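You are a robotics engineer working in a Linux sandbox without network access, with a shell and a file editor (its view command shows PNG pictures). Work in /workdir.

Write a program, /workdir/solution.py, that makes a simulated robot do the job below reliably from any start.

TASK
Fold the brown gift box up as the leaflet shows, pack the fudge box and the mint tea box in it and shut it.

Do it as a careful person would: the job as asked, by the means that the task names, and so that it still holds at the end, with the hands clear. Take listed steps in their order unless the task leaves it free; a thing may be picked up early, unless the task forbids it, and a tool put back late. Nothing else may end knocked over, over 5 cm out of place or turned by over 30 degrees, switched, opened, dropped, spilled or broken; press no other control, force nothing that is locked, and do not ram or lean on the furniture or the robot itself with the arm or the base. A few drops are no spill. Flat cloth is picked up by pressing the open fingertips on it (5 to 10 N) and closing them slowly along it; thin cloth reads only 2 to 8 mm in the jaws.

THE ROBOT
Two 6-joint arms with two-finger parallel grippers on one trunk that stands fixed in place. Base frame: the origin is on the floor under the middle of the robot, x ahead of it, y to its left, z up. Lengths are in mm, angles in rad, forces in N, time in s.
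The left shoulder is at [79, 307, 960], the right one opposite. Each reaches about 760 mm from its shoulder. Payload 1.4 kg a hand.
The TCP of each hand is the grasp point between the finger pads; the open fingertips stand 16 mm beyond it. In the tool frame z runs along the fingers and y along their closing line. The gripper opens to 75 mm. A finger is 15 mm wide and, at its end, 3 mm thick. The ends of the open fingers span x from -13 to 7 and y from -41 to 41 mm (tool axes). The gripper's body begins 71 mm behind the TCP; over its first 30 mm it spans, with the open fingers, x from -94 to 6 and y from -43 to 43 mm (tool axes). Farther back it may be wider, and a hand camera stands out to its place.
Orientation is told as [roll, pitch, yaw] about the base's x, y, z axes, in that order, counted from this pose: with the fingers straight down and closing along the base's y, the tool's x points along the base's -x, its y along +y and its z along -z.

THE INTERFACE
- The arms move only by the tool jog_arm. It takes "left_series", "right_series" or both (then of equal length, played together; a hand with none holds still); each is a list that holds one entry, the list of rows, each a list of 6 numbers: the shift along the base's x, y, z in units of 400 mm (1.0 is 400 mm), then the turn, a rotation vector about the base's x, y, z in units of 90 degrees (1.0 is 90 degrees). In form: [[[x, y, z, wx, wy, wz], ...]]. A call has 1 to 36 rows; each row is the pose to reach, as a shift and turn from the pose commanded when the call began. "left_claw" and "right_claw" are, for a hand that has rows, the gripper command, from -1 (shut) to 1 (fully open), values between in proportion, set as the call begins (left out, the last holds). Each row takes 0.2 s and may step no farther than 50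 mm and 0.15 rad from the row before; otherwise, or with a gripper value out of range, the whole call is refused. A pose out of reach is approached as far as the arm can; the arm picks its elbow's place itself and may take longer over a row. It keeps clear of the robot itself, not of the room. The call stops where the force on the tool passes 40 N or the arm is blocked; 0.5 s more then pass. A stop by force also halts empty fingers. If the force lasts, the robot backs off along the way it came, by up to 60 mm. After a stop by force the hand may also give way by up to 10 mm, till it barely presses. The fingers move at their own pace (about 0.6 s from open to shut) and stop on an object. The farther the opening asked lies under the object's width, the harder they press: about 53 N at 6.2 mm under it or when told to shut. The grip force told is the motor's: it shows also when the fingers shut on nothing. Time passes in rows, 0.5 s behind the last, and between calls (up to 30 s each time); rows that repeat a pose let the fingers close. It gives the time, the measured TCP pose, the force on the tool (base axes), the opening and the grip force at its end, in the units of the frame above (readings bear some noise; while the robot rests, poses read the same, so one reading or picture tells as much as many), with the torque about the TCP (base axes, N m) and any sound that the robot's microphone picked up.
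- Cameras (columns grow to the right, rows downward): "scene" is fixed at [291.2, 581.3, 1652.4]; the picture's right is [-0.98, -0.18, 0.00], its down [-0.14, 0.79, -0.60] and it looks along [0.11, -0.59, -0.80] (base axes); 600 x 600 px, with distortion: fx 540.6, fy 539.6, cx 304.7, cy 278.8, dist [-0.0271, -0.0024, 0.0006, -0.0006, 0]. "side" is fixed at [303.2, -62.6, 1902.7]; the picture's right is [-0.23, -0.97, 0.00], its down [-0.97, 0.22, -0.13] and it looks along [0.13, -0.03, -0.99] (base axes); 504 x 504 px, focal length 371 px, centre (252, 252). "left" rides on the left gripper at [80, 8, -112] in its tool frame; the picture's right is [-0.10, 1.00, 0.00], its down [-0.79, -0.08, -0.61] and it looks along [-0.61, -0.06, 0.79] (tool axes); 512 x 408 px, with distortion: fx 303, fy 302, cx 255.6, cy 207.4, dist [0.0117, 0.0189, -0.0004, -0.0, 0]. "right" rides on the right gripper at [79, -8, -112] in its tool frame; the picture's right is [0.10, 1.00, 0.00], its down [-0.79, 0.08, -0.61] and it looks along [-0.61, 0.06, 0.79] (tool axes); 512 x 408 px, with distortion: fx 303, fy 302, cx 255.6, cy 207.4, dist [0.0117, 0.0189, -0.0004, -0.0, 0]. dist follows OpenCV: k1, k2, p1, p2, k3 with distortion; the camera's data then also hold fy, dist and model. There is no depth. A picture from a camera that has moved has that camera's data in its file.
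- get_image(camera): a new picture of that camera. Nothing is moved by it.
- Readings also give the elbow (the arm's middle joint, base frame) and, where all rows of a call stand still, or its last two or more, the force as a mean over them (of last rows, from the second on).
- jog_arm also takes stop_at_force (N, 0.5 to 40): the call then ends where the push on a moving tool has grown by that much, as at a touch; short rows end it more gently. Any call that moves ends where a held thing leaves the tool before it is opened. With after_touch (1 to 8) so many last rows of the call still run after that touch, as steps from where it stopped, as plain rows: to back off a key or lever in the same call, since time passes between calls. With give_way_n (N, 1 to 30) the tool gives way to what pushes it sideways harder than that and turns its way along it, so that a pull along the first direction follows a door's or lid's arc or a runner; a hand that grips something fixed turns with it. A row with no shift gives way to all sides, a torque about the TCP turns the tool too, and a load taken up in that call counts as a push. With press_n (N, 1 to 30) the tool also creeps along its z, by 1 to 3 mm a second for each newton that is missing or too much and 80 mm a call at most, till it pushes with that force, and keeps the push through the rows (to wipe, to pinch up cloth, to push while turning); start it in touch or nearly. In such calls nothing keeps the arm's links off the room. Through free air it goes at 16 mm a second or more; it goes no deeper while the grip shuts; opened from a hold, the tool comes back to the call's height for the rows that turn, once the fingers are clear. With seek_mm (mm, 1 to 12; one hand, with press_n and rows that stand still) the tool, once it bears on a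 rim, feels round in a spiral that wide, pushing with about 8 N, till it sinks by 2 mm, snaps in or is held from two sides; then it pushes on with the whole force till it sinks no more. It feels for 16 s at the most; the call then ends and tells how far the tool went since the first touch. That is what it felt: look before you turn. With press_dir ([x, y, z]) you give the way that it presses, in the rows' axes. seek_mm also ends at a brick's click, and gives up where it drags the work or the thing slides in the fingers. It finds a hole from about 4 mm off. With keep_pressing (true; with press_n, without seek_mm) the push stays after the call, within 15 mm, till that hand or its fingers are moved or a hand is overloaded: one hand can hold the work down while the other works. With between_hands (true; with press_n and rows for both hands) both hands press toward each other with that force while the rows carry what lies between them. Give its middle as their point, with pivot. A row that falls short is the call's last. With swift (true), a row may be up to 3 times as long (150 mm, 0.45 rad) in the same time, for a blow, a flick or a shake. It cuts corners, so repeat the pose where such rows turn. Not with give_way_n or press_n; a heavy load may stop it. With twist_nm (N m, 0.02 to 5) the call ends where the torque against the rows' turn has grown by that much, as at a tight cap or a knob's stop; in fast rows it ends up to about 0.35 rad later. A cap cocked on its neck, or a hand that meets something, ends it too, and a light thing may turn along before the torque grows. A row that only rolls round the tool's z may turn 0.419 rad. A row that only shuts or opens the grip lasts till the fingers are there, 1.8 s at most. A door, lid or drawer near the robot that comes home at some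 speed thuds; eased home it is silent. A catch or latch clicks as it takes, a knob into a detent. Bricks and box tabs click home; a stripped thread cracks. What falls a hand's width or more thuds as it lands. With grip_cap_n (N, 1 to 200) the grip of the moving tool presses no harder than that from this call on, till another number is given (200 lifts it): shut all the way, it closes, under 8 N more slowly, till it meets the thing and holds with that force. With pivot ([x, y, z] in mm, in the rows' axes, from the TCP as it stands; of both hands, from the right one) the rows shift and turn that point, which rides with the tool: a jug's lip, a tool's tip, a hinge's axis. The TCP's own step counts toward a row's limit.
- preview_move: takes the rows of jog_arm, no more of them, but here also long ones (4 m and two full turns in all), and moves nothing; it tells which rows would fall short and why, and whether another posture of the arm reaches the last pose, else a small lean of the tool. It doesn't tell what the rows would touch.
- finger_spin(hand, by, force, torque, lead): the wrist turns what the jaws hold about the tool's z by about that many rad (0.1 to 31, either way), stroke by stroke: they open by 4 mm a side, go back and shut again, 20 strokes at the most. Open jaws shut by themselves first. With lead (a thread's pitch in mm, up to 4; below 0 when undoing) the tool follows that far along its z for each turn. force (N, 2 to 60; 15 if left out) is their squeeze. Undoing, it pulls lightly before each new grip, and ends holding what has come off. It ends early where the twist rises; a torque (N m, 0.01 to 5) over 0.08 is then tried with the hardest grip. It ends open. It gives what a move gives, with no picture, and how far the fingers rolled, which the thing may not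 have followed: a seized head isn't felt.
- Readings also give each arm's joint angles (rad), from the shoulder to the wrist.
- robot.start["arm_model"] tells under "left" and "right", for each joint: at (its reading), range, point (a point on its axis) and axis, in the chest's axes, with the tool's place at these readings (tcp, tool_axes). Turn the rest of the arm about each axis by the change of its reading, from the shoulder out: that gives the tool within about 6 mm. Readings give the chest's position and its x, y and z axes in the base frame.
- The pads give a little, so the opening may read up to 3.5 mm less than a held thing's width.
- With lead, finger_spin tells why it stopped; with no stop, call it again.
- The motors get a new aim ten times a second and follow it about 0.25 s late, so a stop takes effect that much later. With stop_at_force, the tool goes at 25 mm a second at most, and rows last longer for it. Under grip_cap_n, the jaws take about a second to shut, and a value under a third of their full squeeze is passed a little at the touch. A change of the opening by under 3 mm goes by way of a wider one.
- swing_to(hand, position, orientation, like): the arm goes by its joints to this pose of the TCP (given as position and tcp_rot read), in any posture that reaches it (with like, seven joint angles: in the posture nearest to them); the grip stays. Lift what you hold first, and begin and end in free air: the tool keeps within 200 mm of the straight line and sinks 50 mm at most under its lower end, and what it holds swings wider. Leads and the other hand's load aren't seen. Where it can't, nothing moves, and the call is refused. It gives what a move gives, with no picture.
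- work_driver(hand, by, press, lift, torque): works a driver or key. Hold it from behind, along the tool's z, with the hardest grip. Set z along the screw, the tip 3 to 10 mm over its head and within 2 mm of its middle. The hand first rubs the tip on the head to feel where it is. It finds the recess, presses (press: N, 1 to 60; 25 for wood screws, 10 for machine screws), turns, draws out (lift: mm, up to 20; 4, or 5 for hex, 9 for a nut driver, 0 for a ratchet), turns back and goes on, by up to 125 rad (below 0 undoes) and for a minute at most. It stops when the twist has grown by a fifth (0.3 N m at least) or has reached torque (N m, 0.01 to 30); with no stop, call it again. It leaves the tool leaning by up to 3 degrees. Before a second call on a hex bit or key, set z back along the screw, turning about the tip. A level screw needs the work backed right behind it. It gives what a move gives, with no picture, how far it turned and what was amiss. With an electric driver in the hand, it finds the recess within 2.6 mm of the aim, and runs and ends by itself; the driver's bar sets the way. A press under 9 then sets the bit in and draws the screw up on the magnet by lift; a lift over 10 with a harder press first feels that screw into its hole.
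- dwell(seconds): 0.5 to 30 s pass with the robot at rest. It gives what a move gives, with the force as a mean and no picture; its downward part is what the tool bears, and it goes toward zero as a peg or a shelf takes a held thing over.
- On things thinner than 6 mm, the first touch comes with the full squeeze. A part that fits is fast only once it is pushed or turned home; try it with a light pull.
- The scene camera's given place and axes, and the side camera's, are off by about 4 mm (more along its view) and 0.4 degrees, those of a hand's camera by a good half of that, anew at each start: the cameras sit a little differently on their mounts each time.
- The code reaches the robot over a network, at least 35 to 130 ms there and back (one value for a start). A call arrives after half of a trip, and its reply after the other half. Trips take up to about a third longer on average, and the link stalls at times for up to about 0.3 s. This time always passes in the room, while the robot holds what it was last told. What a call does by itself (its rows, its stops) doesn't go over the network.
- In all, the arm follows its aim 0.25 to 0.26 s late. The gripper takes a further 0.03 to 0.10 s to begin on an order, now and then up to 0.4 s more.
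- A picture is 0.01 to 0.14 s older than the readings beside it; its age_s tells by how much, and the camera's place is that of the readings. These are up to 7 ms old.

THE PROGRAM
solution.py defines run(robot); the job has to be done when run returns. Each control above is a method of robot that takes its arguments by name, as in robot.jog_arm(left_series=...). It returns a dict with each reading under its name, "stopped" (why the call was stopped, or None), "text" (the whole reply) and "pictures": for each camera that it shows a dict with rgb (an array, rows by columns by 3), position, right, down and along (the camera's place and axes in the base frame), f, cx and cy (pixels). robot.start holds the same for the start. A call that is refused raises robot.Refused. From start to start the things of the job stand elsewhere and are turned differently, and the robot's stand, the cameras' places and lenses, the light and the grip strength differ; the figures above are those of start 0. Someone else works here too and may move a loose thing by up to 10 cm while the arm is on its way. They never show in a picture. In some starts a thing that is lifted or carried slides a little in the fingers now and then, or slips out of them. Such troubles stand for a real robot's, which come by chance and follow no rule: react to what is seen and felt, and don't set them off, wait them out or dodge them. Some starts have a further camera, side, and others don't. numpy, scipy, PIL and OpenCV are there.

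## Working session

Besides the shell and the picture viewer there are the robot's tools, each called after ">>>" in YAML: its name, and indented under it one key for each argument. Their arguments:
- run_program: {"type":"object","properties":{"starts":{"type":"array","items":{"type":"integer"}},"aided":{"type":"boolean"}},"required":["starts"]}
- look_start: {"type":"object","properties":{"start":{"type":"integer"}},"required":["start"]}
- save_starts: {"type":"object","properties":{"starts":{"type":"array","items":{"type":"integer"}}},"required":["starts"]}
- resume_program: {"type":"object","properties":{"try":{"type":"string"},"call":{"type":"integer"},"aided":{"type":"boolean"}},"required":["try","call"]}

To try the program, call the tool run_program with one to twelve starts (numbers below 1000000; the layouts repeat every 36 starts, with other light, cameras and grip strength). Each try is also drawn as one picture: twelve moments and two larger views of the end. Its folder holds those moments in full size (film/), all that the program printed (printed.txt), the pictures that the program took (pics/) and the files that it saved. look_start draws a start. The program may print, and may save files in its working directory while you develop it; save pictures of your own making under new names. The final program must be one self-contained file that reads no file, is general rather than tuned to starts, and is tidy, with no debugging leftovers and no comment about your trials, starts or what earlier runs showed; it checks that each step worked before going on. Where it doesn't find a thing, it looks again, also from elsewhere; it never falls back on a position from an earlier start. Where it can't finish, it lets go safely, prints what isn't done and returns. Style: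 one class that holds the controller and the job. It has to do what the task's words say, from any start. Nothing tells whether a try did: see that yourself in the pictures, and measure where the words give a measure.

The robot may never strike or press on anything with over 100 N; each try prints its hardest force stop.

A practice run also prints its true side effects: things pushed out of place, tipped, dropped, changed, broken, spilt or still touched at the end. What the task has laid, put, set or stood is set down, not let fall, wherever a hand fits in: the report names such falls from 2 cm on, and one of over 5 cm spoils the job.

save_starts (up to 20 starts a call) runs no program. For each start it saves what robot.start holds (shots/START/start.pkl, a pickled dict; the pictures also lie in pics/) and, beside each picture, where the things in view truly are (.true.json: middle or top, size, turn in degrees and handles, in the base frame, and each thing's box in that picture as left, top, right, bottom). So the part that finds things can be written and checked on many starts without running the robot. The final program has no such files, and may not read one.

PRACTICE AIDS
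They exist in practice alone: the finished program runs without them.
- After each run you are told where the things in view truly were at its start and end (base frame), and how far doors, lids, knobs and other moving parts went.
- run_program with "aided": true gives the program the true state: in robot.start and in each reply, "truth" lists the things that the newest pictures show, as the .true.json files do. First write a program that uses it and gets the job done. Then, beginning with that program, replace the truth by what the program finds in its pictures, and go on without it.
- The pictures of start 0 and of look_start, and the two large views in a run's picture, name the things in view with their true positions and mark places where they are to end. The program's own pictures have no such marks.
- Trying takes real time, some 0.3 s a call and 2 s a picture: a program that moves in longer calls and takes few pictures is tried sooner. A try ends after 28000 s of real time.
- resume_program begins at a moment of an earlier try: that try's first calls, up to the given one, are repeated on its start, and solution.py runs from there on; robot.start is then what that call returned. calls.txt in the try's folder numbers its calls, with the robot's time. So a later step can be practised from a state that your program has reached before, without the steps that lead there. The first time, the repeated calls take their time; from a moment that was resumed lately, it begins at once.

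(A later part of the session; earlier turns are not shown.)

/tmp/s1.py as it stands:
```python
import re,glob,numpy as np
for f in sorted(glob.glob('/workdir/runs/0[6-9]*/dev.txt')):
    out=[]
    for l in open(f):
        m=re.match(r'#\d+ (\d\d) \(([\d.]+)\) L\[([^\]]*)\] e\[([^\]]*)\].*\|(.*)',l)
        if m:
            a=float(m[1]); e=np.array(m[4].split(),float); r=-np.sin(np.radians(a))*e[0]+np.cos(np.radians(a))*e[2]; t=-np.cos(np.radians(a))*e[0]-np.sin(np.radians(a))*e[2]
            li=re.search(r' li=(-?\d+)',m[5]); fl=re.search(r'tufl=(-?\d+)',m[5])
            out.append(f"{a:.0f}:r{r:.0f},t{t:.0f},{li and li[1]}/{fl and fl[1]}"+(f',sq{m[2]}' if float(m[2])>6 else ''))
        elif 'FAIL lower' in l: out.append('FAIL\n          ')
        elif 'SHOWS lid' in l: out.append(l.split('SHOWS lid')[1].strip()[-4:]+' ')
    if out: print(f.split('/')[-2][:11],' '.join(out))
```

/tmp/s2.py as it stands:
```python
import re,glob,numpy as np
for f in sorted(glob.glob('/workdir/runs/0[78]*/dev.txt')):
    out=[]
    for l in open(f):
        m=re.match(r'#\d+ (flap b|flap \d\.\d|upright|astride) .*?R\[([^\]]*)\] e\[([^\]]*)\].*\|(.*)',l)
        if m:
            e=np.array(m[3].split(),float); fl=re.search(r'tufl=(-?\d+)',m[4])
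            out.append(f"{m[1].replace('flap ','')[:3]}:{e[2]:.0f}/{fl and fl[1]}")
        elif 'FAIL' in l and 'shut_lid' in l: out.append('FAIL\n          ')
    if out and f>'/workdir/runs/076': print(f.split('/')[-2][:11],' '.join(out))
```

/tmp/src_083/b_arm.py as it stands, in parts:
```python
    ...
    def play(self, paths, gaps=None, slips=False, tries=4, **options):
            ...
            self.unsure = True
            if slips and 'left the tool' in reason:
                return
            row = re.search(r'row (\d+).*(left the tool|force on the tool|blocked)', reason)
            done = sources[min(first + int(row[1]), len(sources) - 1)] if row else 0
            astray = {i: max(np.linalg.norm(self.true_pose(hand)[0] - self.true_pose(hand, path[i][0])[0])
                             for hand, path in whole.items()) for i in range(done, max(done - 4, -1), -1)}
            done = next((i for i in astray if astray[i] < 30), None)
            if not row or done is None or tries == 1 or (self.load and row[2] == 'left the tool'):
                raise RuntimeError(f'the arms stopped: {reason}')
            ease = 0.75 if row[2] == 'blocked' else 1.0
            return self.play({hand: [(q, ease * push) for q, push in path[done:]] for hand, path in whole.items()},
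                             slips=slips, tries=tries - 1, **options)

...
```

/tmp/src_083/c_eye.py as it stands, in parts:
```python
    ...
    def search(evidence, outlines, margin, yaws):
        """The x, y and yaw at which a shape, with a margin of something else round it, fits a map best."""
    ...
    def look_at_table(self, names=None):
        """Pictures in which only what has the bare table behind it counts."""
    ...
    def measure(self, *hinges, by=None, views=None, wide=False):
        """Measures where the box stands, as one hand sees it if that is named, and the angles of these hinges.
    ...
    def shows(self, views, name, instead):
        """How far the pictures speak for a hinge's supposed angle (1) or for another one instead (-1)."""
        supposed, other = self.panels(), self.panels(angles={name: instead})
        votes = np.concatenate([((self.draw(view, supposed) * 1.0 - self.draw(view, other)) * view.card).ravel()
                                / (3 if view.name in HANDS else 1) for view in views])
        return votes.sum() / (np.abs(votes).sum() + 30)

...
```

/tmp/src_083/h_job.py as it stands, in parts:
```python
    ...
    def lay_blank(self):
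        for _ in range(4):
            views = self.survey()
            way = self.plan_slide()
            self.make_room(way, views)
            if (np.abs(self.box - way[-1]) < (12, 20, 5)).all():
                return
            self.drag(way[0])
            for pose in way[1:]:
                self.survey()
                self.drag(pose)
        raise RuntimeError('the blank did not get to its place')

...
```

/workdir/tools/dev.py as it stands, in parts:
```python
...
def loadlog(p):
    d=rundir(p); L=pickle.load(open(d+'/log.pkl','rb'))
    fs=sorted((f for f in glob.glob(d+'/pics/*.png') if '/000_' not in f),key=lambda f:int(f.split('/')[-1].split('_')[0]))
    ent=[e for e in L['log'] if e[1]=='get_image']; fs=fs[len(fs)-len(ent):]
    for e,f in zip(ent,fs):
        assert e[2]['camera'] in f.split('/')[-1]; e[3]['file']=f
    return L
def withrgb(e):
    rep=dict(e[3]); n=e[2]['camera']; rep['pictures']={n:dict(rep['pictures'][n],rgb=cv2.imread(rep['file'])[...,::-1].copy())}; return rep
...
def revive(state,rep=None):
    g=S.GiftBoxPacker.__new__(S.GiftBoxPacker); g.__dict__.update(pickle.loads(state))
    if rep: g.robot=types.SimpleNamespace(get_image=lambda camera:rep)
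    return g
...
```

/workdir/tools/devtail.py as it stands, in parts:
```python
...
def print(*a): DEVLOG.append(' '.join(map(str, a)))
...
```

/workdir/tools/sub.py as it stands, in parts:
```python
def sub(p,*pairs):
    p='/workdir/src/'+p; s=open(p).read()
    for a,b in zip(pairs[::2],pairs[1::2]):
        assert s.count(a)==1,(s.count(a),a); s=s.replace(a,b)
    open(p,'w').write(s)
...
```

>>> run_program:
  starts: [16,24,20,28,4,11,15,17]
  aided: true

```text
start 16: the program ran to its end; ended at 829 s after 522 calls; force stops 0; side effects: none; picture: runs/083_start16/film.png
truly, at the start (base frame, mm): brown gift box middle [409.0, 46.0, 741.0], turned -66.0 degrees; fudge box middle [410.0, 310.0, 750.0], turned 143.0 degrees; brown gift box inside top [413.0, 48.0, 743.0], turned -66.0 degrees; mint tea box middle [272.0, -233.0, 750.0], turned -98.0 degrees; brown gift box left inner wall middle [323.0, 235.0, 741.0], turned to 0.0 degrees (shut 90.0, open 0.0); brown gift box left wall top middle [338.0, 202.0, 741.0], turned to 0.0 degrees (shut 90.0, open 0.0); brown gift box left outer wall middle [353.0, 170.0, 741.0], turned to 0.0 degrees (shut 90.0, open 0.0); brown gift box right front ear middle [375.0, -111.0, 741.0], turned to -0.0 degrees (shut 90.0, open 0.0); brown gift box front wall middle [321.0, 6.0, 741.0], turned to 0.0 degrees (shut 90.0, open 0.0); brown gift box left front ear middle [269.0, 124.0, 741.0], turned to -0.0 degrees (shut 90.0, open 0.0); brown gift box left back ear middle [442.0, 202.0, 741.0], turned to 0.0 degrees (shut 90.0, open 0.0); brown gift box right outer wall middle [465.0, -78.0, 741.0], turned to 0.0 degrees (shut 90.0, open 0.0); brown gift box right wall top middle [480.0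, -111.0, 741.0], turned to 0.0 degrees (shut 90.0, open 0.0); brown gift box right inner wall middle [495.0, -143.0, 741.0], turned to 0.0 degrees (shut 90.0, open 0.0); brown gift box left lid wing middle [536.0, 231.0, 741.0], turned to 0.0 degrees (shut 90.0, open 0.0); brown gift box back wall middle [497.0, 86.0, 741.0], turned to -0.0 degrees (shut 90.0, open 0.0)
truly, at the end (base frame, mm): brown gift box middle [403.0, 3.0, 741.0], turned -94.0 degrees; box leaflet middle [644.0, -343.0, 873.0], turned -96.0 degrees; brown gift box left wall top middle [410.0, 103.0, 807.0], turned to 79.1 degrees (shut 90.0, open 0.0); brown gift box right wall top middle [397.0, -97.0, 807.0], turned to 79.2 degrees (shut 90.0, open 0.0); brown gift box left front ear middle [372.0, 106.0, 774.0], turned to 89.6 degrees (shut 90.0, open 0.0); brown gift box left outer wall middle [410.0, 107.0, 774.0], turned to 89.7 degrees (shut 90.0, open 0.0); brown gift box right outer wall middle [397.0, -100.0, 774.0], turned to 89.7 degrees (shut 90.0, open 0.0); brown gift box right inner wall middle [397.0, -93.0, 776.0], turned to 100.0 degrees (shut 90.0, open 0.0); brown gift box right front ear middle [360.0, -94.0, 774.0], turned to 89.6 degrees (shut 90.0, open 0.0); brown gift box lid middle [404.0, 3.0, 804.0], turned to 90.9 degrees (shut 90.0, open 0.0); brown gift box front wall middle [337.0, 8.0, 774.0], turned to 86.4 degrees (shut 90.0, open 0.0); brown gift box tuck flap middle [342.0, 7.0, 773.0], turned to 88.6 degrees (shut 90.0, open 0.0); brown gift box back wall middle [466.0, -1.0, 774.0], turned to 91.2 degrees (shut 90.0, open 0.0)
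truly, parts that move: brown gift box left inner wall turns from 90 (shut) to 0 (open) degrees: 0 at the start, 0 to 129.5 on the way, 99.8 at the end; brown gift box left wall top turns from 90 (shut) to 0 (open) degrees: 0 at the start, -1.1 to 80.6 on the way, 79.1 at the end; brown gift box left outer wall turns from 90 (shut) to 0 (open) degrees: 0 at the start, -0.1 to 90.5 on the way, 89.7 at the end; brown gift box right front ear turns from 90 (shut) to 0 (open) degrees: -0 at the start, -24.9 to 160.3 on the way, 89.6 at the end; brown gift box front wall turns from 90 (shut) to 0 (open) degrees: 0 at the start, 0 to 145.5 on the way, 86.4 at the end; brown gift box left front ear turns from 90 (shut) to 0 (open) degrees: -0 at the start, -24.9 to 161.2 on the way, 89.6 at the end; brown gift box left back ear turns from 90 (shut) to 0 (open) degrees: 0 at the start, -15.8 to 147.7 on the way, 89.6 at the end; brown gift box right outer wall turns from 90 (shut) to 0 (open) degrees: 0 at the start, -0.1 to 90.7 on the way, 89.7 at the end
DONE

start 24: the program ran to its end; ended at 891 s after 573 calls; force stops 1, the hardest at 40 N; side effects: none; picture: runs/083_start24/film.png
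truly, at the start (base frame, mm): brown gift box middle [344.0, 164.0, 741.0], turned -85.0 degrees; fudge box middle [515.0, 403.0, 750.0], turned -86.0 degrees; brown gift box inside top [348.0, 165.0, 743.0], turned -85.0 degrees; mint tea box middle [340.0, -227.0, 750.0], turned 142.0 degrees; brown gift box right front ear middle [261.0, 27.0, 741.0], turned to -0.0 degrees (shut 90.0, open 0.0); brown gift box right wall top middle [360.0, -7.0, 741.0], turned to 0.0 degrees (shut 90.0, open 0.0); brown gift box right outer wall middle [357.0, 29.0, 741.0], turned to 0.0 degrees (shut 90.0, open 0.0); brown gift box right inner wall middle [363.0, -42.0, 741.0], turned to 0.0 degrees (shut 90.0, open 0.0); brown gift box front wall middle [248.0, 155.0, 741.0], turned to 0.0 degrees (shut 90.0, open 0.0); brown gift box right back ear middle [451.0, 45.0, 741.0], turned to 0.0 degrees (shut 90.0, open 0.0); brown gift box back wall middle [440.0, 173.0, 741.0], turned to -0.0 degrees (shut 90.0, open 0.0); brown gift box left inner wall middle [325.0, 371.0, 741.0], turned to 0.0 degrees (shut 90.0, open 0.0); brown gift box left wall top middle [328.0, 335.0, 741.0], turned to 0.0 degrees (shut 90.0, open 0.0); brown gift box right lid wing middle [547.0, 66.0, 741.0], turned to 0.0 degrees (shut 90.0, open 0.0); brown gift box left front ear middle [237.0, 284.0, 741.0], turned to -0.0 degrees (shut 90.0, open 0.0); brown gift box left outer wall middle [331.0, 300.0, 741.0], turned to 0.0 degrees (shut 90.0, open 0.0)
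truly, at the end (base frame, mm): brown gift box middle [386.0, 1.0, 741.0], turned -96.0 degrees; brown gift box left wall top middle [396.0, 101.0, 807.0], turned to 80.1 degrees (shut 90.0, open 0.0); brown gift box right wall top middle [376.0, -98.0, 807.0], turned to 79.5 degrees (shut 90.0, open 0.0); brown gift box left outer wall middle [397.0, 104.0, 774.0], turned to 89.7 degrees (shut 90.0, open 0.0); brown gift box left inner wall middle [396.0, 97.0, 776.0], turned to 99.1 degrees (shut 90.0, open 0.0); brown gift box right outer wall middle [376.0, -102.0, 774.0], turned to 89.7 degrees (shut 90.0, open 0.0); brown gift box right inner wall middle [376.0, -95.0, 776.0], turned to 99.7 degrees (shut 90.0, open 0.0); brown gift box lid middle [386.0, 1.0, 804.0], turned to 90.9 degrees (shut 90.0, open 0.0); box leaflet middle [719.0, -228.0, 873.0], turned -89.0 degrees; brown gift box front wall middle [322.0, 8.0, 774.0], turned to 88.8 degrees (shut 90.0, open 0.0); brown gift box tuck flap middle [325.0, 8.0, 773.0], turned to 88.7 degrees (shut 90.0, open 0.0); brown gift box back wall middle [449.0, -5.0, 774.0], turned to 91.2 degrees (shut 90.0, open 0.0)
truly, parts that move: brown gift box right front ear turns from 90 (shut) to 0 (open) degrees: -0 at the start, -23.4 to 157.4 on the way, 89.6 at the end; brown gift box right wall top turns from 90 (shut) to 0 (open) degrees: 0 at the start, -0.6 to 81.4 on the way, 79.5 at the end; brown gift box right outer wall turns from 90 (shut) to 0 (open) degrees: 0 at the start, -0.2 to 90.9 on the way, 89.7 at the end; brown gift box right inner wall turns from 90 (shut) to 0 (open) degrees: 0 at the start, 0 to 128.8 on the way, 99.7 at the end; brown gift box front wall turns from 90 (shut) to 0 (open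) degrees: 0 at the start, -0.1 to 145 on the way, 88.8 at the end; brown gift box right back ear turns from 90 (shut) to 0 (open) degrees: 0 at the start, -19.9 to 150.7 on the way, 89.5 at the end; brown gift box back wall turns from 90 (shut) to 0 (open) degrees: -0 at the start, -0.1 to 144.8 on the way, 91.2 at the end; brown gift box left inner wall turns from 90 (shut) to 0 (open) degrees: 0 at the start, 0 to 126.4 on the way, 99.1 at the end
(shows Lfrea -0.46 true 94) [6 #256 confirm<fold_ears: not folded: left front ear] DONE

start 20: the program ran to its end; ended at 854 s after 523 calls; force stops 0; side effects: none; picture: runs/083_start20/film.png
truly, at the start (base frame, mm): brown gift box middle [262.0, -31.0, 741.0], turned -73.0 degrees; fudge box middle [450.0, 238.0, 750.0], turned 145.0 degrees; brown gift box inside top [266.0, -30.0, 743.0], turned -73.0 degrees; mint tea box middle [267.0, -459.0, 750.0], turned 113.0 degrees; brown gift box left back ear middle [315.0, 120.0, 741.0], turned to 0.0 degrees (shut 90.0, open 0.0); brown gift box right inner wall middle [324.0, -229.0, 741.0], turned to 0.0 degrees (shut 90.0, open 0.0); brown gift box right wall top middle [313.0, -195.0, 741.0], turned to 0.0 degrees (shut 90.0, open 0.0); brown gift box left outer wall middle [222.0, 99.0, 741.0], turned to 0.0 degrees (shut 90.0, open 0.0); brown gift box left lid wing middle [412.0, 137.0, 741.0], turned to 0.0 degrees (shut 90.0, open 0.0); brown gift box back wall middle [355.0, -2.0, 741.0], turned to -0.0 degrees (shut 90.0, open 0.0); brown gift box left wall top middle [211.0, 133.0, 741.0], turned to 0.0 degrees (shut 90.0, open 0.0); brown gift box right outer wall middle [303.0, -161.0, 741.0], turned to 0.0 degrees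 (shut 90.0, open 0.0); brown gift box right back ear middle [392.0, -125.0, 741.0], turned to 0.0 degrees (shut 90.0, open 0.0); brown gift box left inner wall middle [201.0, 167.0, 741.0], turned to 0.0 degrees (shut 90.0, open 0.0); brown gift box lid middle [445.0, 26.0, 741.0], turned to -0.0 degrees (shut 90.0, open 0.0); brown gift box right front ear middle [210.0, -182.0, 741.0], turned to -0.0 degrees (shut 90.0, open 0.0)
truly, at the end (base frame, mm): brown gift box middle [403.0, -4.0, 741.0], turned -92.0 degrees; box leaflet middle [614.0, -389.0, 873.0], turned -103.0 degrees; brown gift box right wall top middle [399.0, -104.0, 807.0], turned to 78.7 degrees (shut 90.0, open 0.0); brown gift box left wall top middle [406.0, 96.0, 807.0], turned to 79.1 degrees (shut 90.0, open 0.0); brown gift box right outer wall middle [399.0, -108.0, 774.0], turned to 89.7 degrees (shut 90.0, open 0.0); brown gift box right front ear middle [362.0, -103.0, 774.0], turned to 89.6 degrees (shut 90.0, open 0.0); brown gift box left outer wall middle [406.0, 99.0, 774.0], turned to 89.7 degrees (shut 90.0, open 0.0); brown gift box left front ear middle [369.0, 97.0, 774.0], turned to 89.6 degrees (shut 90.0, open 0.0); brown gift box right inner wall middle [399.0, -101.0, 776.0], turned to 100.5 degrees (shut 90.0, open 0.0); brown gift box right lid wing middle [400.0, -96.0, 780.0], turned to 90.9 degrees (shut 90.0, open 0.0); brown gift box left inner wall middle [406.0, 92.0, 776.0], turned to 100.1 degrees (shut 90.0, open 0.0); brown gift box lid middle [403.0, -4.0, 804.0], turned to 90.9 degrees (shut 90.0, open 0.0); brown gift box tuck flap middle [341.0, -2.0, 773.0], turned to 88.6 degrees (shut 90.0, open 0.0); brown gift box front wall middle [337.0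, -2.0, 774.0], turned to 86.5 degrees (shut 90.0, open 0.0); brown gift box back wall middle [466.0, -6.0, 774.0], turned to 91.2 degrees (shut 90.0, open 0.0)
truly, parts that move: brown gift box left back ear turns from 90 (shut) to 0 (open) degrees: 0 at the start, -16.5 to 153.4 on the way, 89.6 at the end; brown gift box right inner wall turns from 90 (shut) to 0 (open) degrees: 0 at the start, 0 to 134.5 on the way, 100.5 at the end; brown gift box right wall top turns from 90 (shut) to 0 (open) degrees: 0 at the start, -0.7 to 80.4 on the way, 78.7 at the end; brown gift box left outer wall turns from 90 (shut) to 0 (open) degrees: 0 at the start, -0.1 to 90.5 on the way, 89.7 at the end; brown gift box left lid wing turns from 90 (shut) to 0 (open) degrees: 0 at the start, 0 to 154.8 on the way, 90.5 at the end; brown gift box back wall turns from 90 (shut) to 0 (open) degrees: -0 at the start, -0.1 to 144.7 on the way, 91.2 at the end; brown gift box left wall top turns from 90 (shut) to 0 (open) degrees: 0 at the start, -1.1 to 80.7 on the way, 79.1 at the end; brown gift box right outer wall turns from 90 (shut) to 0 (open) degrees: 0 at the start, -0.2 to 91 on the way, 89.7 at the end
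DONE

start 28: the program ran to its end; ended at 920 s after 576 calls; force stops 0; side effects: none; picture: runs/083_start28/film.png
truly, at the start (base frame, mm): brown gift box middle [356.0, 68.0, 741.0], turned -175.0 degrees; fudge box middle [451.0, 451.0, 750.0], turned 36.0 degrees; brown gift box inside top [356.0, 64.0, 743.0], turned -175.0 degrees; mint tea box middle [250.0, -340.0, 750.0], turned -45.0 degrees; brown gift box front wall middle [347.0, 164.0, 741.0], turned to 0.0 degrees (shut 90.0, open 0.0); brown gift box right front ear middle [219.0, 151.0, 741.0], turned to -0.0 degrees (shut 90.0, open 0.0); brown gift box right lid wing middle [258.0, -134.0, 741.0], turned to 0.0 degrees (shut 90.0, open 0.0); brown gift box left front ear middle [475.0, 175.0, 741.0], turned to -0.0 degrees (shut 90.0, open 0.0); brown gift box right back ear middle [237.0, -39.0, 741.0], turned to 0.0 degrees (shut 90.0, open 0.0); brown gift box lid middle [374.0, -122.0, 741.0], turned to 0.0 degrees (shut 90.0, open 0.0); brown gift box back wall middle [365.0, -28.0, 741.0], turned to -0.0 degrees (shut 90.0, open 0.0); brown gift box right outer wall middle [221.0, 55.0, 741.0], turned to -0.0 degrees (shut 90.0, open 0.0); brown gift box left outer wall middle [491.0, 81.0, 741.0], turned to 0.0 degrees (shut 90.0, open 0.0); brown gift box right wall top middle [185.0, 52.0, 741.0], turned to 0.0 degrees (shut 90.0, open 0.0); brown gift box tuck flap middle [383.0, -213.0, 741.0], turned to -0.0 degrees (shut 90.0, open 0.0); brown gift box left wall top middle [527.0, 84.0, 741.0], turned to 0.0 degrees (shut 90.0, open 0.0)
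truly, at the end (base frame, mm): brown gift box middle [402.0, -6.0, 741.0], turned -93.0 degrees; brown gift box right wall top middle [396.0, -106.0, 807.0], turned to 82.6 degrees (shut 90.0, open 0.0); brown gift box left wall top middle [407.0, 94.0, 807.0], turned to 79.8 degrees (shut 90.0, open 0.0); brown gift box right outer wall middle [396.0, -109.0, 774.0], turned to 89.6 degrees (shut 90.0, open 0.0); brown gift box right front ear middle [360.0, -104.0, 774.0], turned to 89.6 degrees (shut 90.0, open 0.0); brown gift box right inner wall middle [397.0, -102.0, 775.0], turned to 96.7 degrees (shut 90.0, open 0.0); brown gift box right lid wing middle [397.0, -98.0, 780.0], turned to 89.1 degrees (shut 90.0, open 0.0); brown gift box left outer wall middle [407.0, 98.0, 774.0], turned to 89.7 degrees (shut 90.0, open 0.0); brown gift box left inner wall middle [407.0, 91.0, 776.0], turned to 99.5 degrees (shut 90.0, open 0.0); box leaflet middle [635.0, -212.0, 873.0], turned -99.0 degrees; brown gift box lid middle [402.0, -6.0, 804.0], turned to 90.9 degrees (shut 90.0, open 0.0); brown gift box front wall middle [336.0, -2.0, 774.0], turned to 87.4 degrees (shut 90.0, open 0.0); brown gift box tuck flap middle [340.0, -2.0, 773.0], turned to 88.6 degrees (shut 90.0, open 0.0); brown gift box back wall middle [465.0, -9.0, 774.0], turned to 91.2 degrees (shut 90.0, open 0.0)
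truly, parts that move: brown gift box front wall turns from 90 (shut) to 0 (open) degrees: 0 at the start, -0.4 to 141.2 on the way, 87.4 at the end; brown gift box right front ear turns from 90 (shut) to 0 (open) degrees: -0 at the start, -13.1 to 158.3 on the way, 89.6 at the end; brown gift box right lid wing turns from 90 (shut) to 0 (open) degrees: 0 at the start, -4 to 148.3 on the way, 89.1 at the end; brown gift box left front ear turns from 90 (shut) to 0 (open) degrees: -0 at the start, -13.1 to 157.9 on the way, 89.6 at the end; brown gift box right back ear turns from 90 (shut) to 0 (open) degrees: 0 at the start, -19 to 150.4 on the way, 89.5 at the end; brown gift box lid turns from 90 (shut) to 0 (open) degrees: 0 at the start, -2.9 to 91 on the way, 90.9 at the end; brown gift box back wall turns from 90 (shut) to 0 (open) degrees: -0 at the start, -0.2 to 144.4 on the way, 91.2 at the end; brown gift box right outer wall turns from 90 (shut) to 0 (open) degrees: -0 at the start, -0.1 to 90.5 on the way, 89.6 at the end
DONE

start 4: the program ran to its end; ended at 825 s after 527 calls; force stops 1, the hardest at 40 N; side effects: none; picture: runs/083_start4/film.png
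truly, at the start (base frame, mm): brown gift box middle [419.0, 49.0, 741.0], turned -80.0 degrees; fudge box middle [559.0, 324.0, 750.0], turned 131.0 degrees; brown gift box inside top [423.0, 49.0, 743.0], turned -80.0 degrees; mint tea box middle [538.0, -272.0, 750.0], turned -41.0 degrees; brown gift box left inner wall middle [383.0, 253.0, 741.0], turned to 0.0 degrees (shut 90.0, open 0.0); brown gift box left wall top middle [389.0, 218.0, 741.0], turned to 0.0 degrees (shut 90.0, open 0.0); brown gift box left front ear middle [303.0, 159.0, 741.0], turned to -0.0 degrees (shut 90.0, open 0.0); brown gift box right inner wall middle [454.0, -156.0, 741.0], turned to 0.0 degrees (shut 90.0, open 0.0); brown gift box left outer wall middle [396.0, 183.0, 741.0], turned to 0.0 degrees (shut 90.0, open 0.0); brown gift box right wall top middle [448.0, -121.0, 741.0], turned to 0.0 degrees (shut 90.0, open 0.0)
truly, at the end (base frame, mm): brown gift box left wall top middle [386.0, 96.0, 807.0], turned to 88.7 degrees (shut 90.0, open 0.0); brown gift box right wall top middle [384.0, -105.0, 807.0], turned to 89.1 degrees (shut 90.0, open 0.0); brown gift box left outer wall middle [386.0, 99.0, 774.0], turned to 89.6 degrees (shut 90.0, open 0.0); brown gift box left inner wall middle [386.0, 92.0, 775.0], turned to 90.7 degrees (shut 90.0, open 0.0); brown gift box right outer wall middle [384.0, -108.0, 774.0], turned to 89.6 degrees (shut 90.0, open 0.0); brown gift box left lid wing middle [386.0, 88.0, 780.0], turned to 89.1 degrees (shut 90.0, open 0.0); brown gift box right inner wall middle [384.0, -101.0, 775.0], turned to 90.2 degrees (shut 90.0, open 0.0); brown gift box lid middle [385.0, -4.0, 804.0], turned to 90.9 degrees (shut 90.0,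 open 0.0); brown gift box front wall middle [320.0, -4.0, 774.0], turned to 89.2 degrees (shut 90.0, open 0.0); brown gift box back wall middle [448.0, -5.0, 774.0], turned to 91.2 degrees (shut 90.0, open 0.0); box leaflet middle [760.0, -314.0, 873.0], turned -90.0 degrees
truly, parts that move: brown gift box left inner wall turns from 90 (shut) to 0 (open) degrees: 0 at the start, 0 to 130 on the way, 90.7 at the end; brown gift box left wall top turns from 90 (shut) to 0 (open) degrees: 0 at the start, -1 to 93.1 on the way, 88.7 at the end; brown gift box left front ear turns from 90 (shut) to 0 (open) degrees: -0 at the start, -24.7 to 157.4 on the way, 89.6 at the end; brown gift box right inner wall turns from 90 (shut) to 0 (open) degrees: 0 at the start, 0 to 134.9 on the way, 90.2 at the end; brown gift box left outer wall turns from 90 (shut) to 0 (open) degrees: 0 at the start, -0.2 to 90.5 on the way, 89.6 at the end; brown gift box right wall top turns from 90 (shut) to 0 (open) degrees: 0 at the start, -1 to 93.2 on the way, 89.1 at the end; brown gift box left back ear turns from 90 (shut) to 0 (open) degrees: 0 at the start, -17.2 to 148.4 on the way, 89.6 at the end; brown gift box right front ear turns from 90 (shut) to 0 (open) degrees: -0 at the start, -24.7 to 162.2 on the way, 89.6 at the end
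DONE

start 11: the program ran to its end; ended at 893 s after 554 calls; force stops 1, the hardest at 40 N; side effects: none; picture: runs/083_start11/film.png
truly, at the start (base frame, mm): brown gift box middle [383.0, 59.0, 741.0], turned -99.0 degrees; fudge box middle [417.0, 340.0, 750.0], turned -6.0 degrees; brown gift box inside top [387.0, 59.0, 743.0], turned -99.0 degrees; mint tea box middle [465.0, -266.0, 750.0], turned -53.0 degrees; brown gift box right outer wall middle [362.0, -75.0, 741.0], turned to 0.0 degrees (shut 90.0, open 0.0); brown gift box right wall top middle [356.0, -110.0, 741.0], turned to 0.0 degrees (shut 90.0, open 0.0); brown gift box right front ear middle [269.0, -52.0, 741.0], turned to -0.0 degrees (shut 90.0, open 0.0); brown gift box right inner wall middle [350.0, -145.0, 741.0], turned to 0.0 degrees (shut 90.0, open 0.0); brown gift box right back ear middle [457.0, -83.0, 741.0], turned to 0.0 degrees (shut 90.0, open 0.0); brown gift box left front ear middle [310.0, 202.0, 741.0], turned to -0.0 degrees (shut 90.0, open 0.0); brown gift box front wall middle [288.0, 75.0, 741.0], turned to 0.0 degrees (shut 90.0, open 0.0); brown gift box left outer wall middle [405.0, 194.0, 741.0], turned to 0.0 degrees (shut 90.0, open 0.0); brown gift box left wall top middle [411.0, 229.0, 741.0], turned to 0.0 degrees (shut 90.0, open 0.0); brown gift box back wall middle [479.0, 44.0, 741.0], turned to -0.0 degrees (shut 90.0, open 0.0); brown gift box left inner wall middle [416.0, 264.0, 741.0], turned to 0.0 degrees (shut 90.0, open 0.0); brown gift box right lid wing middle [555.0, -86.0, 741.0], turned to 0.0 degrees (shut 90.0, open 0.0)
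truly, at the end (base frame, mm): brown gift box right wall top middle [395.0, -96.0, 807.0], turned to 79.3 degrees (shut 90.0, open 0.0); brown gift box left wall top middle [403.0, 104.0, 807.0], turned to 90.4 degrees (shut 90.0, open 0.0); brown gift box right outer wall middle [395.0, -99.0, 774.0], turned to 89.7 degrees (shut 90.0, open 0.0); brown gift box right inner wall middle [395.0, -92.0, 776.0], turned to 100.0 degrees (shut 90.0, open 0.0); brown gift box right lid wing middle [395.0, -88.0, 780.0], turned to 89.1 degrees (shut 90.0, open 0.0); brown gift box left outer wall middle [403.0, 108.0, 774.0], turned to 89.6 degrees (shut 90.0, open 0.0); brown gift box left inner wall middle [403.0, 100.0, 774.0], turned to 89.0 degrees (shut 90.0, open 0.0); box leaflet middle [727.0, -302.0, 873.0], turned -99.0 degrees; brown gift box lid middle [399.0, 4.0, 804.0], turned to 90.9 degrees (shut 90.0, open 0.0); brown gift box tuck flap middle [337.0, 6.0, 773.0], turned to 88.7 degrees (shut 90.0, open 0.0); brown gift box front wall middle [334.0, 7.0, 774.0], turned to 88.2 degrees (shut 90.0, open 0.0); brown gift box back wall middle [462.0, 2.0, 774.0], turned to 91.2 degrees (shut 90.0, open 0.0)
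truly, parts that move: brown gift box right outer wall turns from 90 (shut) to 0 (open) degrees: 0 at the start, -0.2 to 91 on the way, 89.7 at the end; brown gift box right wall top turns from 90 (shut) to 0 (open) degrees: 0 at the start, -1.3 to 81 on the way, 79.3 at the end; brown gift box right front ear turns from 90 (shut) to 0 (open) degrees: -0 at the start, -24.5 to 163.1 on the way, 89.6 at the end; brown gift box right inner wall turns from 90 (shut) to 0 (open) degrees: 0 at the start, 0 to 138 on the way, 100 at the end; brown gift box right back ear turns from 90 (shut) to 0 (open) degrees: 0 at the start, -20.2 to 145.5 on the way, 89.6 at the end; brown gift box left front ear turns from 90 (shut) to 0 (open) degrees: -0 at the start, -24.5 to 160.2 on the way, 89.6 at the end; brown gift box front wall turns from 90 (shut) to 0 (open) degrees: 0 at the start, 0 to 145.3 on the way, 88.2 at the end; brown gift box left outer wall turns from 90 (shut) to 0 (open) degrees: 0 at the start, -0.1 to 90.5 on the way, 89.6 at the end
DONE

start 15: the program ran to its end; ended at 846 s after 525 calls; force stops 1, the hardest at 40 N; side effects: none; picture: runs/083_start15/film.png
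truly, at the start (base frame, mm): brown gift box middle [342.0, 152.0, 741.0], turned -98.0 degrees; fudge box middle [334.0, 500.0, 750.0], turned -122.0 degrees; brown gift box inside top [346.0, 151.0, 743.0], turned -98.0 degrees; mint tea box middle [452.0, -168.0, 750.0], turned 114.0 degrees; brown gift box left front ear middle [267.0, 293.0, 741.0], turned to -0.0 degrees (shut 90.0, open 0.0); brown gift box left outer wall middle [362.0, 287.0, 741.0], turned to 0.0 degrees (shut 90.0, open 0.0); brown gift box left wall top middle [367.0, 322.0, 741.0], turned to 0.0 degrees (shut 90.0, open 0.0); brown gift box front wall middle [247.0, 166.0, 741.0], turned to 0.0 degrees (shut 90.0, open 0.0); brown gift box left inner wall middle [372.0, 357.0, 741.0], turned to 0.0 degrees (shut 90.0, open 0.0); brown gift box left back ear middle [455.0, 265.0, 741.0], turned to 0.0 degrees (shut 90.0, open 0.0); brown gift box back wall middle [438.0, 138.0, 741.0], turned to -0.0 degrees (shut 90.0, open 0.0); brown gift box right front ear middle [229.0, 39.0, 741.0], turned to -0.0 degrees (shut 90.0, open 0.0); brown gift box right outer wall middle [322.0, 17.0, 741.0], turned to 0.0 degrees (shut 90.0, open 0.0); brown gift box left lid wing middle [549.0, 239.0, 741.0], turned to 0.0 degrees (shut 90.0, open 0.0); brown gift box lid middle [531.0, 124.0, 741.0], turned to -0.0 degrees (shut 90.0, open 0.0); brown gift box right back ear middle [417.0, 11.0, 741.0], turned to 0.0 degrees (shut 90.0, open 0.0)
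truly, at the end (base frame, mm): brown gift box middle [401.0, 1.0, 741.0], turned -88.0 degrees; brown gift box left wall top middle [397.0, 102.0, 807.0], turned to 80.2 degrees (shut 90.0, open 0.0); brown gift box right wall top middle [405.0, -99.0, 807.0], turned to 86.9 degrees (shut 90.0, open 0.0); brown gift box left outer wall middle [397.0, 105.0, 774.0], turned to 89.7 degrees (shut 90.0, open 0.0); brown gift box right outer wall middle [406.0, -102.0, 774.0], turned to 89.6 degrees (shut 90.0, open 0.0); brown gift box left inner wall middle [398.0, 98.0, 776.0], turned to 99.1 degrees (shut 90.0, open 0.0); box leaflet middle [645.0, -244.0, 873.0], turned -98.0 degrees; brown gift box left lid wing middle [398.0, 93.0, 780.0], turned to 91.8 degrees (shut 90.0, open 0.0); brown gift box right inner wall middle [405.0, -95.0, 775.0], turned to 92.5 degrees (shut 90.0, open 0.0); brown gift box lid middle [402.0, 1.0, 804.0], turned to 90.9 degrees (shut 90.0, open 0.0); brown gift box front wall middle [336.0, -1.0, 774.0], turned to 86.6 degrees (shut 90.0, open 0.0); brown gift box tuck flap middle [340.0, -1.0, 773.0], turned to 88.6 degrees (shut 90.0, open 0.0); brown gift box back wall middle [465.0, 4.0, 774.0], turned to 91.2 degrees (shut 90.0, open 0.0)
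truly, parts that move: brown gift box left front ear turns from 90 (shut) to 0 (open) degrees: -0 at the start, -27.4 to 159.9 on the way, 89.6 at the end; brown gift box left outer wall turns from 90 (shut) to 0 (open) degrees: 0 at the start, -0.1 to 90.5 on the way, 89.7 at the end; brown gift box left wall top turns from 90 (shut) to 0 (open) degrees: 0 at the start, -1.2 to 82.3 on the way, 80.2 at the end; brown gift box front wall turns from 90 (shut) to 0 (open) degrees: 0 at the start, 0 to 146.3 on the way, 86.6 at the end; brown gift box left inner wall turns from 90 (shut) to 0 (open) degrees: 0 at the start, 0 to 135 on the way, 99.1 at the end; brown gift box left back ear turns from 90 (shut) to 0 (open) degrees: 0 at the start, -16.8 to 144 on the way, 89.6 at the end; brown gift box back wall turns from 90 (shut) to 0 (open) degrees: -0 at the start, -0.1 to 145 on the way, 91.2 at the end; brown gift box right front ear turns from 90 (shut) to 0 (open) degrees: -0 at the start, -27.4 to 157.8 on the way, 89.6 at the end
DONE

start 17: the program ran to its end; ended at 855 s after 526 calls; force stops 1, the hardest at 40 N; side effects: none; picture: runs/083_start17/film.png
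truly, at the start (base frame, mm): brown gift box middle [312.0, -80.0, 741.0], turned -92.0 degrees; fudge box middle [323.0, 254.0, 750.0], turned 126.0 degrees; brown gift box inside top [316.0, -80.0, 743.0], turned -92.0 degrees; mint tea box middle [261.0, -462.0, 750.0], turned -34.0 degrees; brown gift box left outer wall middle [317.0, 56.0, 741.0], turned to 0.0 degrees (shut 90.0, open 0.0); brown gift box left front ear middle [222.0, 53.0, 741.0], turned to -0.0 degrees (shut 90.0, open 0.0); brown gift box left wall top middle [319.0, 92.0, 741.0], turned to 0.0 degrees (shut 90.0, open 0.0); brown gift box front wall middle [216.0, -76.0, 741.0], turned to 0.0 degrees (shut 90.0, open 0.0); brown gift box left inner wall middle [320.0, 127.0, 741.0], turned to 0.0 degrees (shut 90.0, open 0.0); brown gift box right wall top middle [305.0, -251.0, 741.0], turned to 0.0 degrees (shut 90.0, open 0.0); brown gift box right outer wall middle [306.0, -216.0, 741.0], turned to 0.0 degrees (shut 90.0, open 0.0); brown gift box left back ear middle [412.0, 45.0, 741.0], turned to 0.0 degrees (shut 90.0, open 0.0); brown gift box right inner wall middle [304.0, -287.0, 741.0], turned to 0.0 degrees (shut 90.0, open 0.0); brown gift box right back ear middle [402.0, -212.0, 741.0], turned to 0.0 degrees (shut 90.0, open 0.0); brown gift box back wall middle [408.0, -84.0, 741.0], turned to -0.0 degrees (shut 90.0, open 0.0); brown gift box right front ear middle [212.0, -205.0, 741.0], turned to -0.0 degrees (shut 90.0, open 0.0)
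truly, at the end (base frame, mm): brown gift box middle [398.0, -8.0, 741.0], turned -93.0 degrees; brown gift box right wall top middle [392.0, -108.0, 807.0], turned to 81.4 degrees (shut 90.0, open 0.0); brown gift box left wall top middle [403.0, 92.0, 807.0], turned to 80.5 degrees (shut 90.0, open 0.0); brown gift box right outer wall middle [392.0, -111.0, 774.0], turned to 89.6 degrees (shut 90.0, open 0.0); brown gift box right front ear middle [355.0, -106.0, 774.0], turned to 89.6 degrees (shut 90.0, open 0.0); brown gift box right inner wall middle [393.0, -104.0, 776.0], turned to 97.9 degrees (shut 90.0, open 0.0); brown gift box left front ear middle [366.0, 94.0, 774.0], turned to 89.6 degrees (shut 90.0, open 0.0); brown gift box left outer wall middle [404.0, 95.0, 774.0], turned to 89.6 degrees (shut 90.0, open 0.0); brown gift box left inner wall middle [403.0, 88.0, 776.0], turned to 98.8 degrees (shut 90.0, open 0.0); brown gift box left lid wing middle [403.0, 84.0, 780.0], turned to 89.1 degrees (shut 90.0, open 0.0); box leaflet middle [677.0, -448.0, 873.0], turned -99.0 degrees; brown gift box lid middle [398.0, -8.0, 804.0], turned to 90.9 degrees (shut 90.0, open 0.0); brown gift box tuck flap middle [336.0, -4.0, 773.0], turned to 88.6 degrees (shut 90.0, open 0.0); brown gift box front wall middle [332.0, -4.0, 774.0], turned to 86.6 degrees (shut 90.0, open 0.0); brown gift box back wall middle [461.0, -11.0, 774.0], turned to 91.2 degrees (shut 90.0, open 0.0)
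truly, parts that move: brown gift box left outer wall turns from 90 (shut) to 0 (open) degrees: 0 at the start, -0.5 to 90.5 on the way, 89.6 at the end; brown gift box left front ear turns from 90 (shut) to 0 (open) degrees: -0 at the start, -27.9 to 155.4 on the way, 89.6 at the end; brown gift box left wall top turns from 90 (shut) to 0 (open) degrees: 0 at the start, -1.1 to 82 on the way, 80.5 at the end; brown gift box front wall turns from 90 (shut) to 0 (open) degrees: 0 at the start, 0 to 147.1 on the way, 86.6 at the end; brown gift box left inner wall turns from 90 (shut) to 0 (open) degrees: 0 at the start, 0 to 129.7 on the way, 98.8 at the end; brown gift box right wall top turns from 90 (shut) to 0 (open) degrees: 0 at the start, -1.4 to 83 on the way, 81.4 at the end; brown gift box right outer wall turns from 90 (shut) to 0 (open) degrees: 0 at the start, -0.1 to 90.8 on the way, 89.6 at the end; brown gift box left back ear turns from 90 (shut) to 0 (open) degrees: 0 at the start, -16.8 to 155.1 on the way, 89.6 at the end
DONE
```

```bash
cd /workdir; grep -h SHOWS runs/07[169]*/dev.txt runs/08*/dev.txt | python3 -c "
import sys,re,collections
D=collections.defaultdict(list)
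for l in sys.stdin:
    m=re.search(r'SHOWS (.*) (-?[\d.]+) true (\S+)',l); D[m[1]].append((float(m[2]),m[3]))
for k,v in D.items(): print(k,len(v),sorted(v)[:7],'med',sorted(v)[len(v)//2][0])
"; grep -h "NOTE" runs/083*/dev.txt | sed -E 's/#[0-9]+ //; s/row [0-9]+/row N/' | sort | uniq -c | sort -rn | cut -c1-200;  python3 /tmp/s1.py | grep -A1 ^083; python3 /tmp/s2.py | grep -A1 ^083; grep -h "box held" runs/083*/dev.txt | sed -E 's/[LR](baea|frea|inwa|ouwa|wato|liwi)=[0-9-]+ //g' | cut -c1-180
```

```text
front wall 38 [(0.72, '86.0'), (0.75, '85.3'), (0.77, '84.9'), (0.79, '85.0'), (0.81, '85.1'), (0.83, '84.8'), (0.83, '85.0')] med 0.91
back wall 37 [(0.81, '80.9'), (0.83, '82.7'), (0.86, '82.7'), (0.86, '82.9'), (0.86, '82.9'), (0.87, '83.1'), (0.88, '82.9')] med 0.93
left back ear 38 [(0.82, '92.0'), (0.83, '86.6'), (0.84, '84.0'), (0.84, '88.8'), (0.85, '87.8'), (0.86, '84.9'), (0.86, '86.6')] med 0.92
left front ear 38 [(-0.46, '94.4'), (-0.31, '95.6'), (-0.22, '96.2'), (-0.21, '93.9'), (-0.15, '94.7'), (0.23, '92.7'), (0.25, '93.4')] med 0.77
right back ear 37 [(0.79, '86.5'), (0.82, '87.1'), (0.83, '89.4'), (0.84, '87.1'), (0.85, '90.6'), (0.86, '86.5'), (0.86, '92.2')] med 0.9
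right front ear 37 [(-0.0, '93.7'), (0.04, '92.1'), (0.41, '95.7'), (0.46, '94.8'), (0.52, '92.1'), (0.52, '95.6'), (0.53, '89.2')] med 0.79
right outer wall 37 [(0.71, '48.3'), (0.79, '48.7'), (0.79, '49.8'), (0.8, '48.6'), (0.81, '46.4'), (0.81, '49.6'), (0.82, '48.0')] med 0.87
left outer wall 37 [(0.6, '48.6'), (0.68, '49.6'), (0.71, '48.3'), (0.71, '49.3'), (0.73, '47.6'), (0.74, '49.4'), (0.75, '48.3')] med 0.89
left lid wing 34 [(0.26, '88.4'), (0.28, '89.9'), (0.31, '89.3'), (0.39, '87.2'), (0.39, '87.7'), (0.54, '88.6'), (0.57, '87.5')] med 0.74
right lid wing 34 [(0.4, '88.4'), (0.54, '87.1'), (0.63, '87.0'), (0.64, '85.6'), (0.64, '86.7'), (0.71, '90.9'), (0.73, '87.5')] med 0.84
lid 29 [(0.83, '90.9'), (0.87, '90.9'), (0.88, '90.9'), (0.92, '90.9'), (0.94, '90.9'), (0.95, '90.9'), (0.95, '90.9')] med 0.98
     27    NOTE ['stopped in row N (left hand): the held thing left the tool; the commanded pose is now the measured one']
     25    NOTE ['stopped in row N (right hand): the held thing left the tool; the commanded pose is now the measured one']
     11    NOTE ['heard: click, click']
      5    NOTE ['stopped in row N (right hand): the arm was blocked; the commanded pose is now the measured one']
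      3    NOTE ['stopped in row N (left hand): the force on the tool passed its limit at 40 N (the readings are from after the stop); the commanded pose is now the measured one']
      2    NOTE ['stopped in row N (right hand): the force on the tool passed its limit at 40 N (the readings are from after the stop); the commanded pose is now the measured one']
      2    NOTE ['stopped in row N (right hand): the arm was blocked (hand on something outside); the commanded pose is now the measured one']
      2    NOTE ['heard: click, click', 'stopped in row N (right hand): the held thing left the tool; the commanded pose is now the measured one']
      2    NOTE ['heard: click, click', 'stopped in row N (right hand): the arm was blocked (hand on something outside); the commanded pose is now the measured one']
      1    NOTE ['heard: click, click', 'stopped in row N (right hand): the arm was blocked; the commanded pose is now the measured one']
083_start11 12:r-2,t10,11/122 22:r-0,t8,18/120 32:r2,t3,27/122 44:r3,t6,41/122 54:r4,t9,54/120 62:r3,t13,67/117 71:r1,t3,71/116 90.9 
083_start15 12:r0,t10,10/124 22:r2,t7,18/126 32:r2,t-6,18/132 44:r2,t-1,36/132 54:r2,t3,51/132 62:r2,t8,65/129 71:r2,t3,72/128 90.9 
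083_start16 12:r-0,t9,12/120 22:r3,t4,20/120 32:r4,t1,29/120 44:r4,t9,47/118 54:r4,t9,58/118 62:r3,t13,70/114 71:r3,t-3,70/111 90.9 
083_start17 12:r1,t9,14/116 22:r3,t5,22/115 32:r5,t3,32/115 44:r3,t9,49/112 54:r4,t12,61/110 62:r5,t16,72/106 71:r0,t-7,70/107 90.9 
083_start20 12:r-0,t13,15/117 22:r2,t10,23/117 32:r4,t5,32/117 44:r4,t6,45/116 54:r4,t8,57/116 62:r3,t13,70/111 71:r-1,t-4,70/110 90.9 
083_start24 12:r-1,t9,10/123 22:r2,t6,18/124 32:r3,t1,25/126 44:r3,t4,40/126 54:r3,t5,52/125 62:r4,t11,66/121 71:r3,t2,71/120 90.9 
083_start28 12:r0,t11,11/123 22:r1,t6,18/125 32:r2,t-5,22/129 44:r2,t2,40/128 54:r2,t4,53/127 62:r2,t10,67/124 71:r1,t-1,71/124 90.9 
083_start4 12:r-1,t7,13/119 22:r-2,t2,19/126 32:r-1,t-0,27/129 44:r1,t0,38/129 54:r2,t1,49/129 62:r2,t7,62/127 71:r2,t6,72/126 90.9 
083_start11 b:5/92 4.5:4/106 upr:7/104 ast:6/105
083_start15 b:1/103 4.5:3/115 upr:2/115 ast:1/115
083_start16 b:0/98 4.5:0/111 upr:1/110 ast:0/112
083_start17 b:2/98 4.5:-1/114 upr:3/112 ast:2/112
083_start20 b:7/79 4.5:6/97 5.0:4/103 upr:2/104 ast:1/107
083_start24 b:-1/102 4.5:0/116 upr:2/114 ast:1/114
083_start28 b:4/90 4.5:1/107 upr:3/106 ast:1/110
083_start4 b:-5/99 4.5:-4/113 upr:-1/108 ast:-2/109
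#528 box held L[ 44  18 172] e[-5  0 -2] a2 F[ 1 -1  2] g43.3 R[-40  71  62] e[ 2 -2  4] a1 F[-2 -1  7] g0.2 | bawa=88 frwa=90 tufl=119 box[401, 5, 741]2/0
#502 box held L[ 46  17 171] e[-3 -1 -3] a1 F[ 2 -1  2] g42.6 R[-42  70  62] e[ 0 -3  4] a1 F[0 0 7] g0.0 | bawa=85 frwa=90 tufl=126 box[398, -1, 741]4/0
#496 box held L[ 46  16 173] e[-2 -2  0] a1 F[3 0 4] g43.0 R[-43  69  63] e[-1 -4  5] a1 F[-1 -1  7] g0.1 | bawa=88 frwa=90 li=2 tufl=122 box[404, 2, 741]1/0
#500 box held L[ 46  18 172] e[-3  0 -2] a1 F[ 2 -1  2] g43.0 R[-42  70  62] e[ 0 -2  4] a1 F[-1  0  7] g0.0 | bawa=88 frwa=90 li=2 tufl=121 box[391, -1, 741]-1/0
#497 box held L[ 43  16 175] e[-5 -2  1] a2 F[ 1 -1  3] g43.2 R[-42  71  60] e[ 0 -1  3] a1 F[0 0 6] g0.1 | bawa=90 frwa=90 li=2 tufl=119 box[395, -3, 741]0/0
#547 box held L[ 45  18 171] e[-4  0 -3] a1 F[ 2 -1  3] g42.9 R[-41  69  64] e[ 1 -4  6] a2 F[0 0 8] g0.0 | bawa=87 frwa=90 tufl=124 box[392, 1, 741]0/0
#553 box held L[ 46  17 174] e[-3 -1  0] a1 F[ 2 -1  3] g43.0 R[-45  72  60] e[-3 -1  2] a1 F[ 0 -1  8] g0.0 | bawa=86 frwa=90 tufl=123 box[396, -5, 741]-2/0
#501 box held L[ 44  16 175] e[-5 -2  1] a1 F[ 2 -1  2] g42.9 R[-41  73  60] e[1 0 3] a0 F[-1 -1  7] g0.0 | bawa=89 frwa=90 li=2 tufl=117 box[401, -8, 741]4/0
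```

```bash
cd /workdir; cat > /tmp/c5.py <<'E'
import sys,re; sys.path.insert(0,'/workdir/tools')
from chk import *
import dev
R={}
for d in sorted(glob.glob('/workdir/runs/083*')+glob.glob('/workdir/runs/081*')):
    dev.rundir=lambda p,d=d:d
    L=dev.loadlog('')
    for k,names in (('6',['left front ear','left back ear']),('7',['right front ear','right back ear']),('14',['left lid wing']),('15',['right lid wing'])):
        if k not in L['marks']: continue
        a=L['marks'][k][0]; group=[]
        for e in L['log']:
            if e[0]<=a: continue
            if e[1]=='get_image': group.append(e)
            elif group: break
        vs=[]
        for x in group:
            gg=revive(x[4],withrgb(x)); vs+=gg.look_at_table([x[2]['camera']])
        gg.measure(views=vs)
        for n in names: gg.angles[n]=90
        for n in names: R.setdefault(n,[]).append(round(float(gg.shows(vs,n,0)),2))
for k,v in R.items(): print(k,sorted(v))
E
python3 /tmp/c5.py
```

```text
left front ear [-0.81, -0.75, -0.54, -0.52, -0.17, -0.04, -0.02, 0.02, 0.07, 0.08, 0.19, 0.23, 0.28, 0.29, 0.32, 0.43]
left back ear [-0.92, -0.85, -0.85, -0.8, -0.8, -0.79, -0.74, -0.74, -0.73, -0.69, -0.68, -0.64, -0.63, -0.55, -0.54, -0.24]
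right front ear [-0.03, 0.0, 0.0, 0.0, 0.13, 0.26, 0.28, 0.28, 0.33, 0.36, 0.37, 0.41, 0.45, 0.53, 0.53, 0.65]
right back ear [-0.81, -0.78, -0.61, -0.52, -0.47, -0.42, -0.41, -0.37, -0.36, -0.32, -0.29, -0.25, -0.19, -0.18, -0.16, 0.05]
left lid wing [-0.88, -0.88, -0.87, -0.85, -0.83, -0.82, -0.79, -0.77, -0.74, -0.73, -0.68, -0.66, -0.63, -0.53, -0.31]
right lid wing [-0.91, -0.86, -0.81, -0.78, -0.76, -0.75, -0.73, -0.72, -0.7, -0.68, -0.67, -0.66, -0.64, -0.56, 0.25]
```

```bash
cd /workdir; python3 - <<'E'
import sys; sys.path.insert(0,'/workdir/tools')
from sub import *
sub('b_arm.py',"""            if not row or done is None or tries == 1 or (self.load and row[2] == 'left the tool'):
                raise RuntimeError(f'the arms stopped: {reason}')
""","""            slipped = 'left the tool' in reason
            tries -= not (slipped and (done or 0) > 1)
            if not row or done is None or not tries or (slipped and self.load):
                raise RuntimeError(f'the arms stopped: {reason}')
""","slips=slips, tries=tries - 1, **options)","slips=slips, tries=tries, **options)")
sub('h_job.py',"if (np.abs(self.box - way[-1]) < (12, 20, 5)).all():","if np.linalg.norm((self.box - way[-1]) / (14, 26, 6.2)) < 1:")
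E
grep -n "suppress\|Refused" src/*.py; python3 -c "import pyflakes" ; python3 -c "import pycodestyle"; grep -h -B1 "^== 2 " runs/07[69]*/dev.txt runs/08*/dev.txt | grep EST | sed -E 's/.*EST [0-9.]+ (\[[^]]*\]).*/\1/' | tr '\n' ' '
```

```text
src/a_head.py:7:from contextlib import suppress
src/e_fold.py:324:            with suppress(RuntimeError):
src/h_job.py:215:            with suppress(RuntimeError):
src/h_job.py:220:                with suppress(RuntimeError):
src/h_job.py:222:                with suppress(RuntimeError):
src/h_job.py:224:        with suppress(RuntimeError):
src/h_job.py:234:            except (RuntimeError, self.robot.Refused) as trouble:
[359.6  25.7  23.5] [363.9  28.1  23.3] [369.1  35.2  22.4] [354.   64.6  28.3] [351.6  70.5  25.2] [361.7  49.2  20.9] [364.2  36.3  22.5] [361.2  35.3  25.3] [366.4  30.6  24. ] [365.4  27.5  24.7] [365.5  30.   24. ] [362.5  31.   24.3] [363.5  36.6  24.3] [355.9  63.1  28.1] [359.3  51.7  21.1] [368.9  34.1  20.5] [352.6  33.2  21.1] [363.9  34.2  21.1] [369.4  37.   25.4] [356.7  32.7  23.7] [356.8  26.   25.5] [358.6  40.2  24. ] [364.5  34.3  21. ] [361.7  41.   24.5] [361.6  39.4  23.4] [360.1  42.4  23.3] [369.9  36.5  24.9] [367.8  23.   21.6] [353.2  25.1  25.1] [359.9  39.   24.4] [351.5  67.2  27.9] [367.9  42.1  22.1] Traceback (most recent call last):
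  File "<string>", line 1, in <module>
    import pyflakes
ModuleNotFoundError: No module named 'pyflakes'
Traceback (most recent call last):
  File "<string>", line 1, in <module>
    import pycodestyle
ModuleNotFoundError: No module named 'pycodestyle'
```

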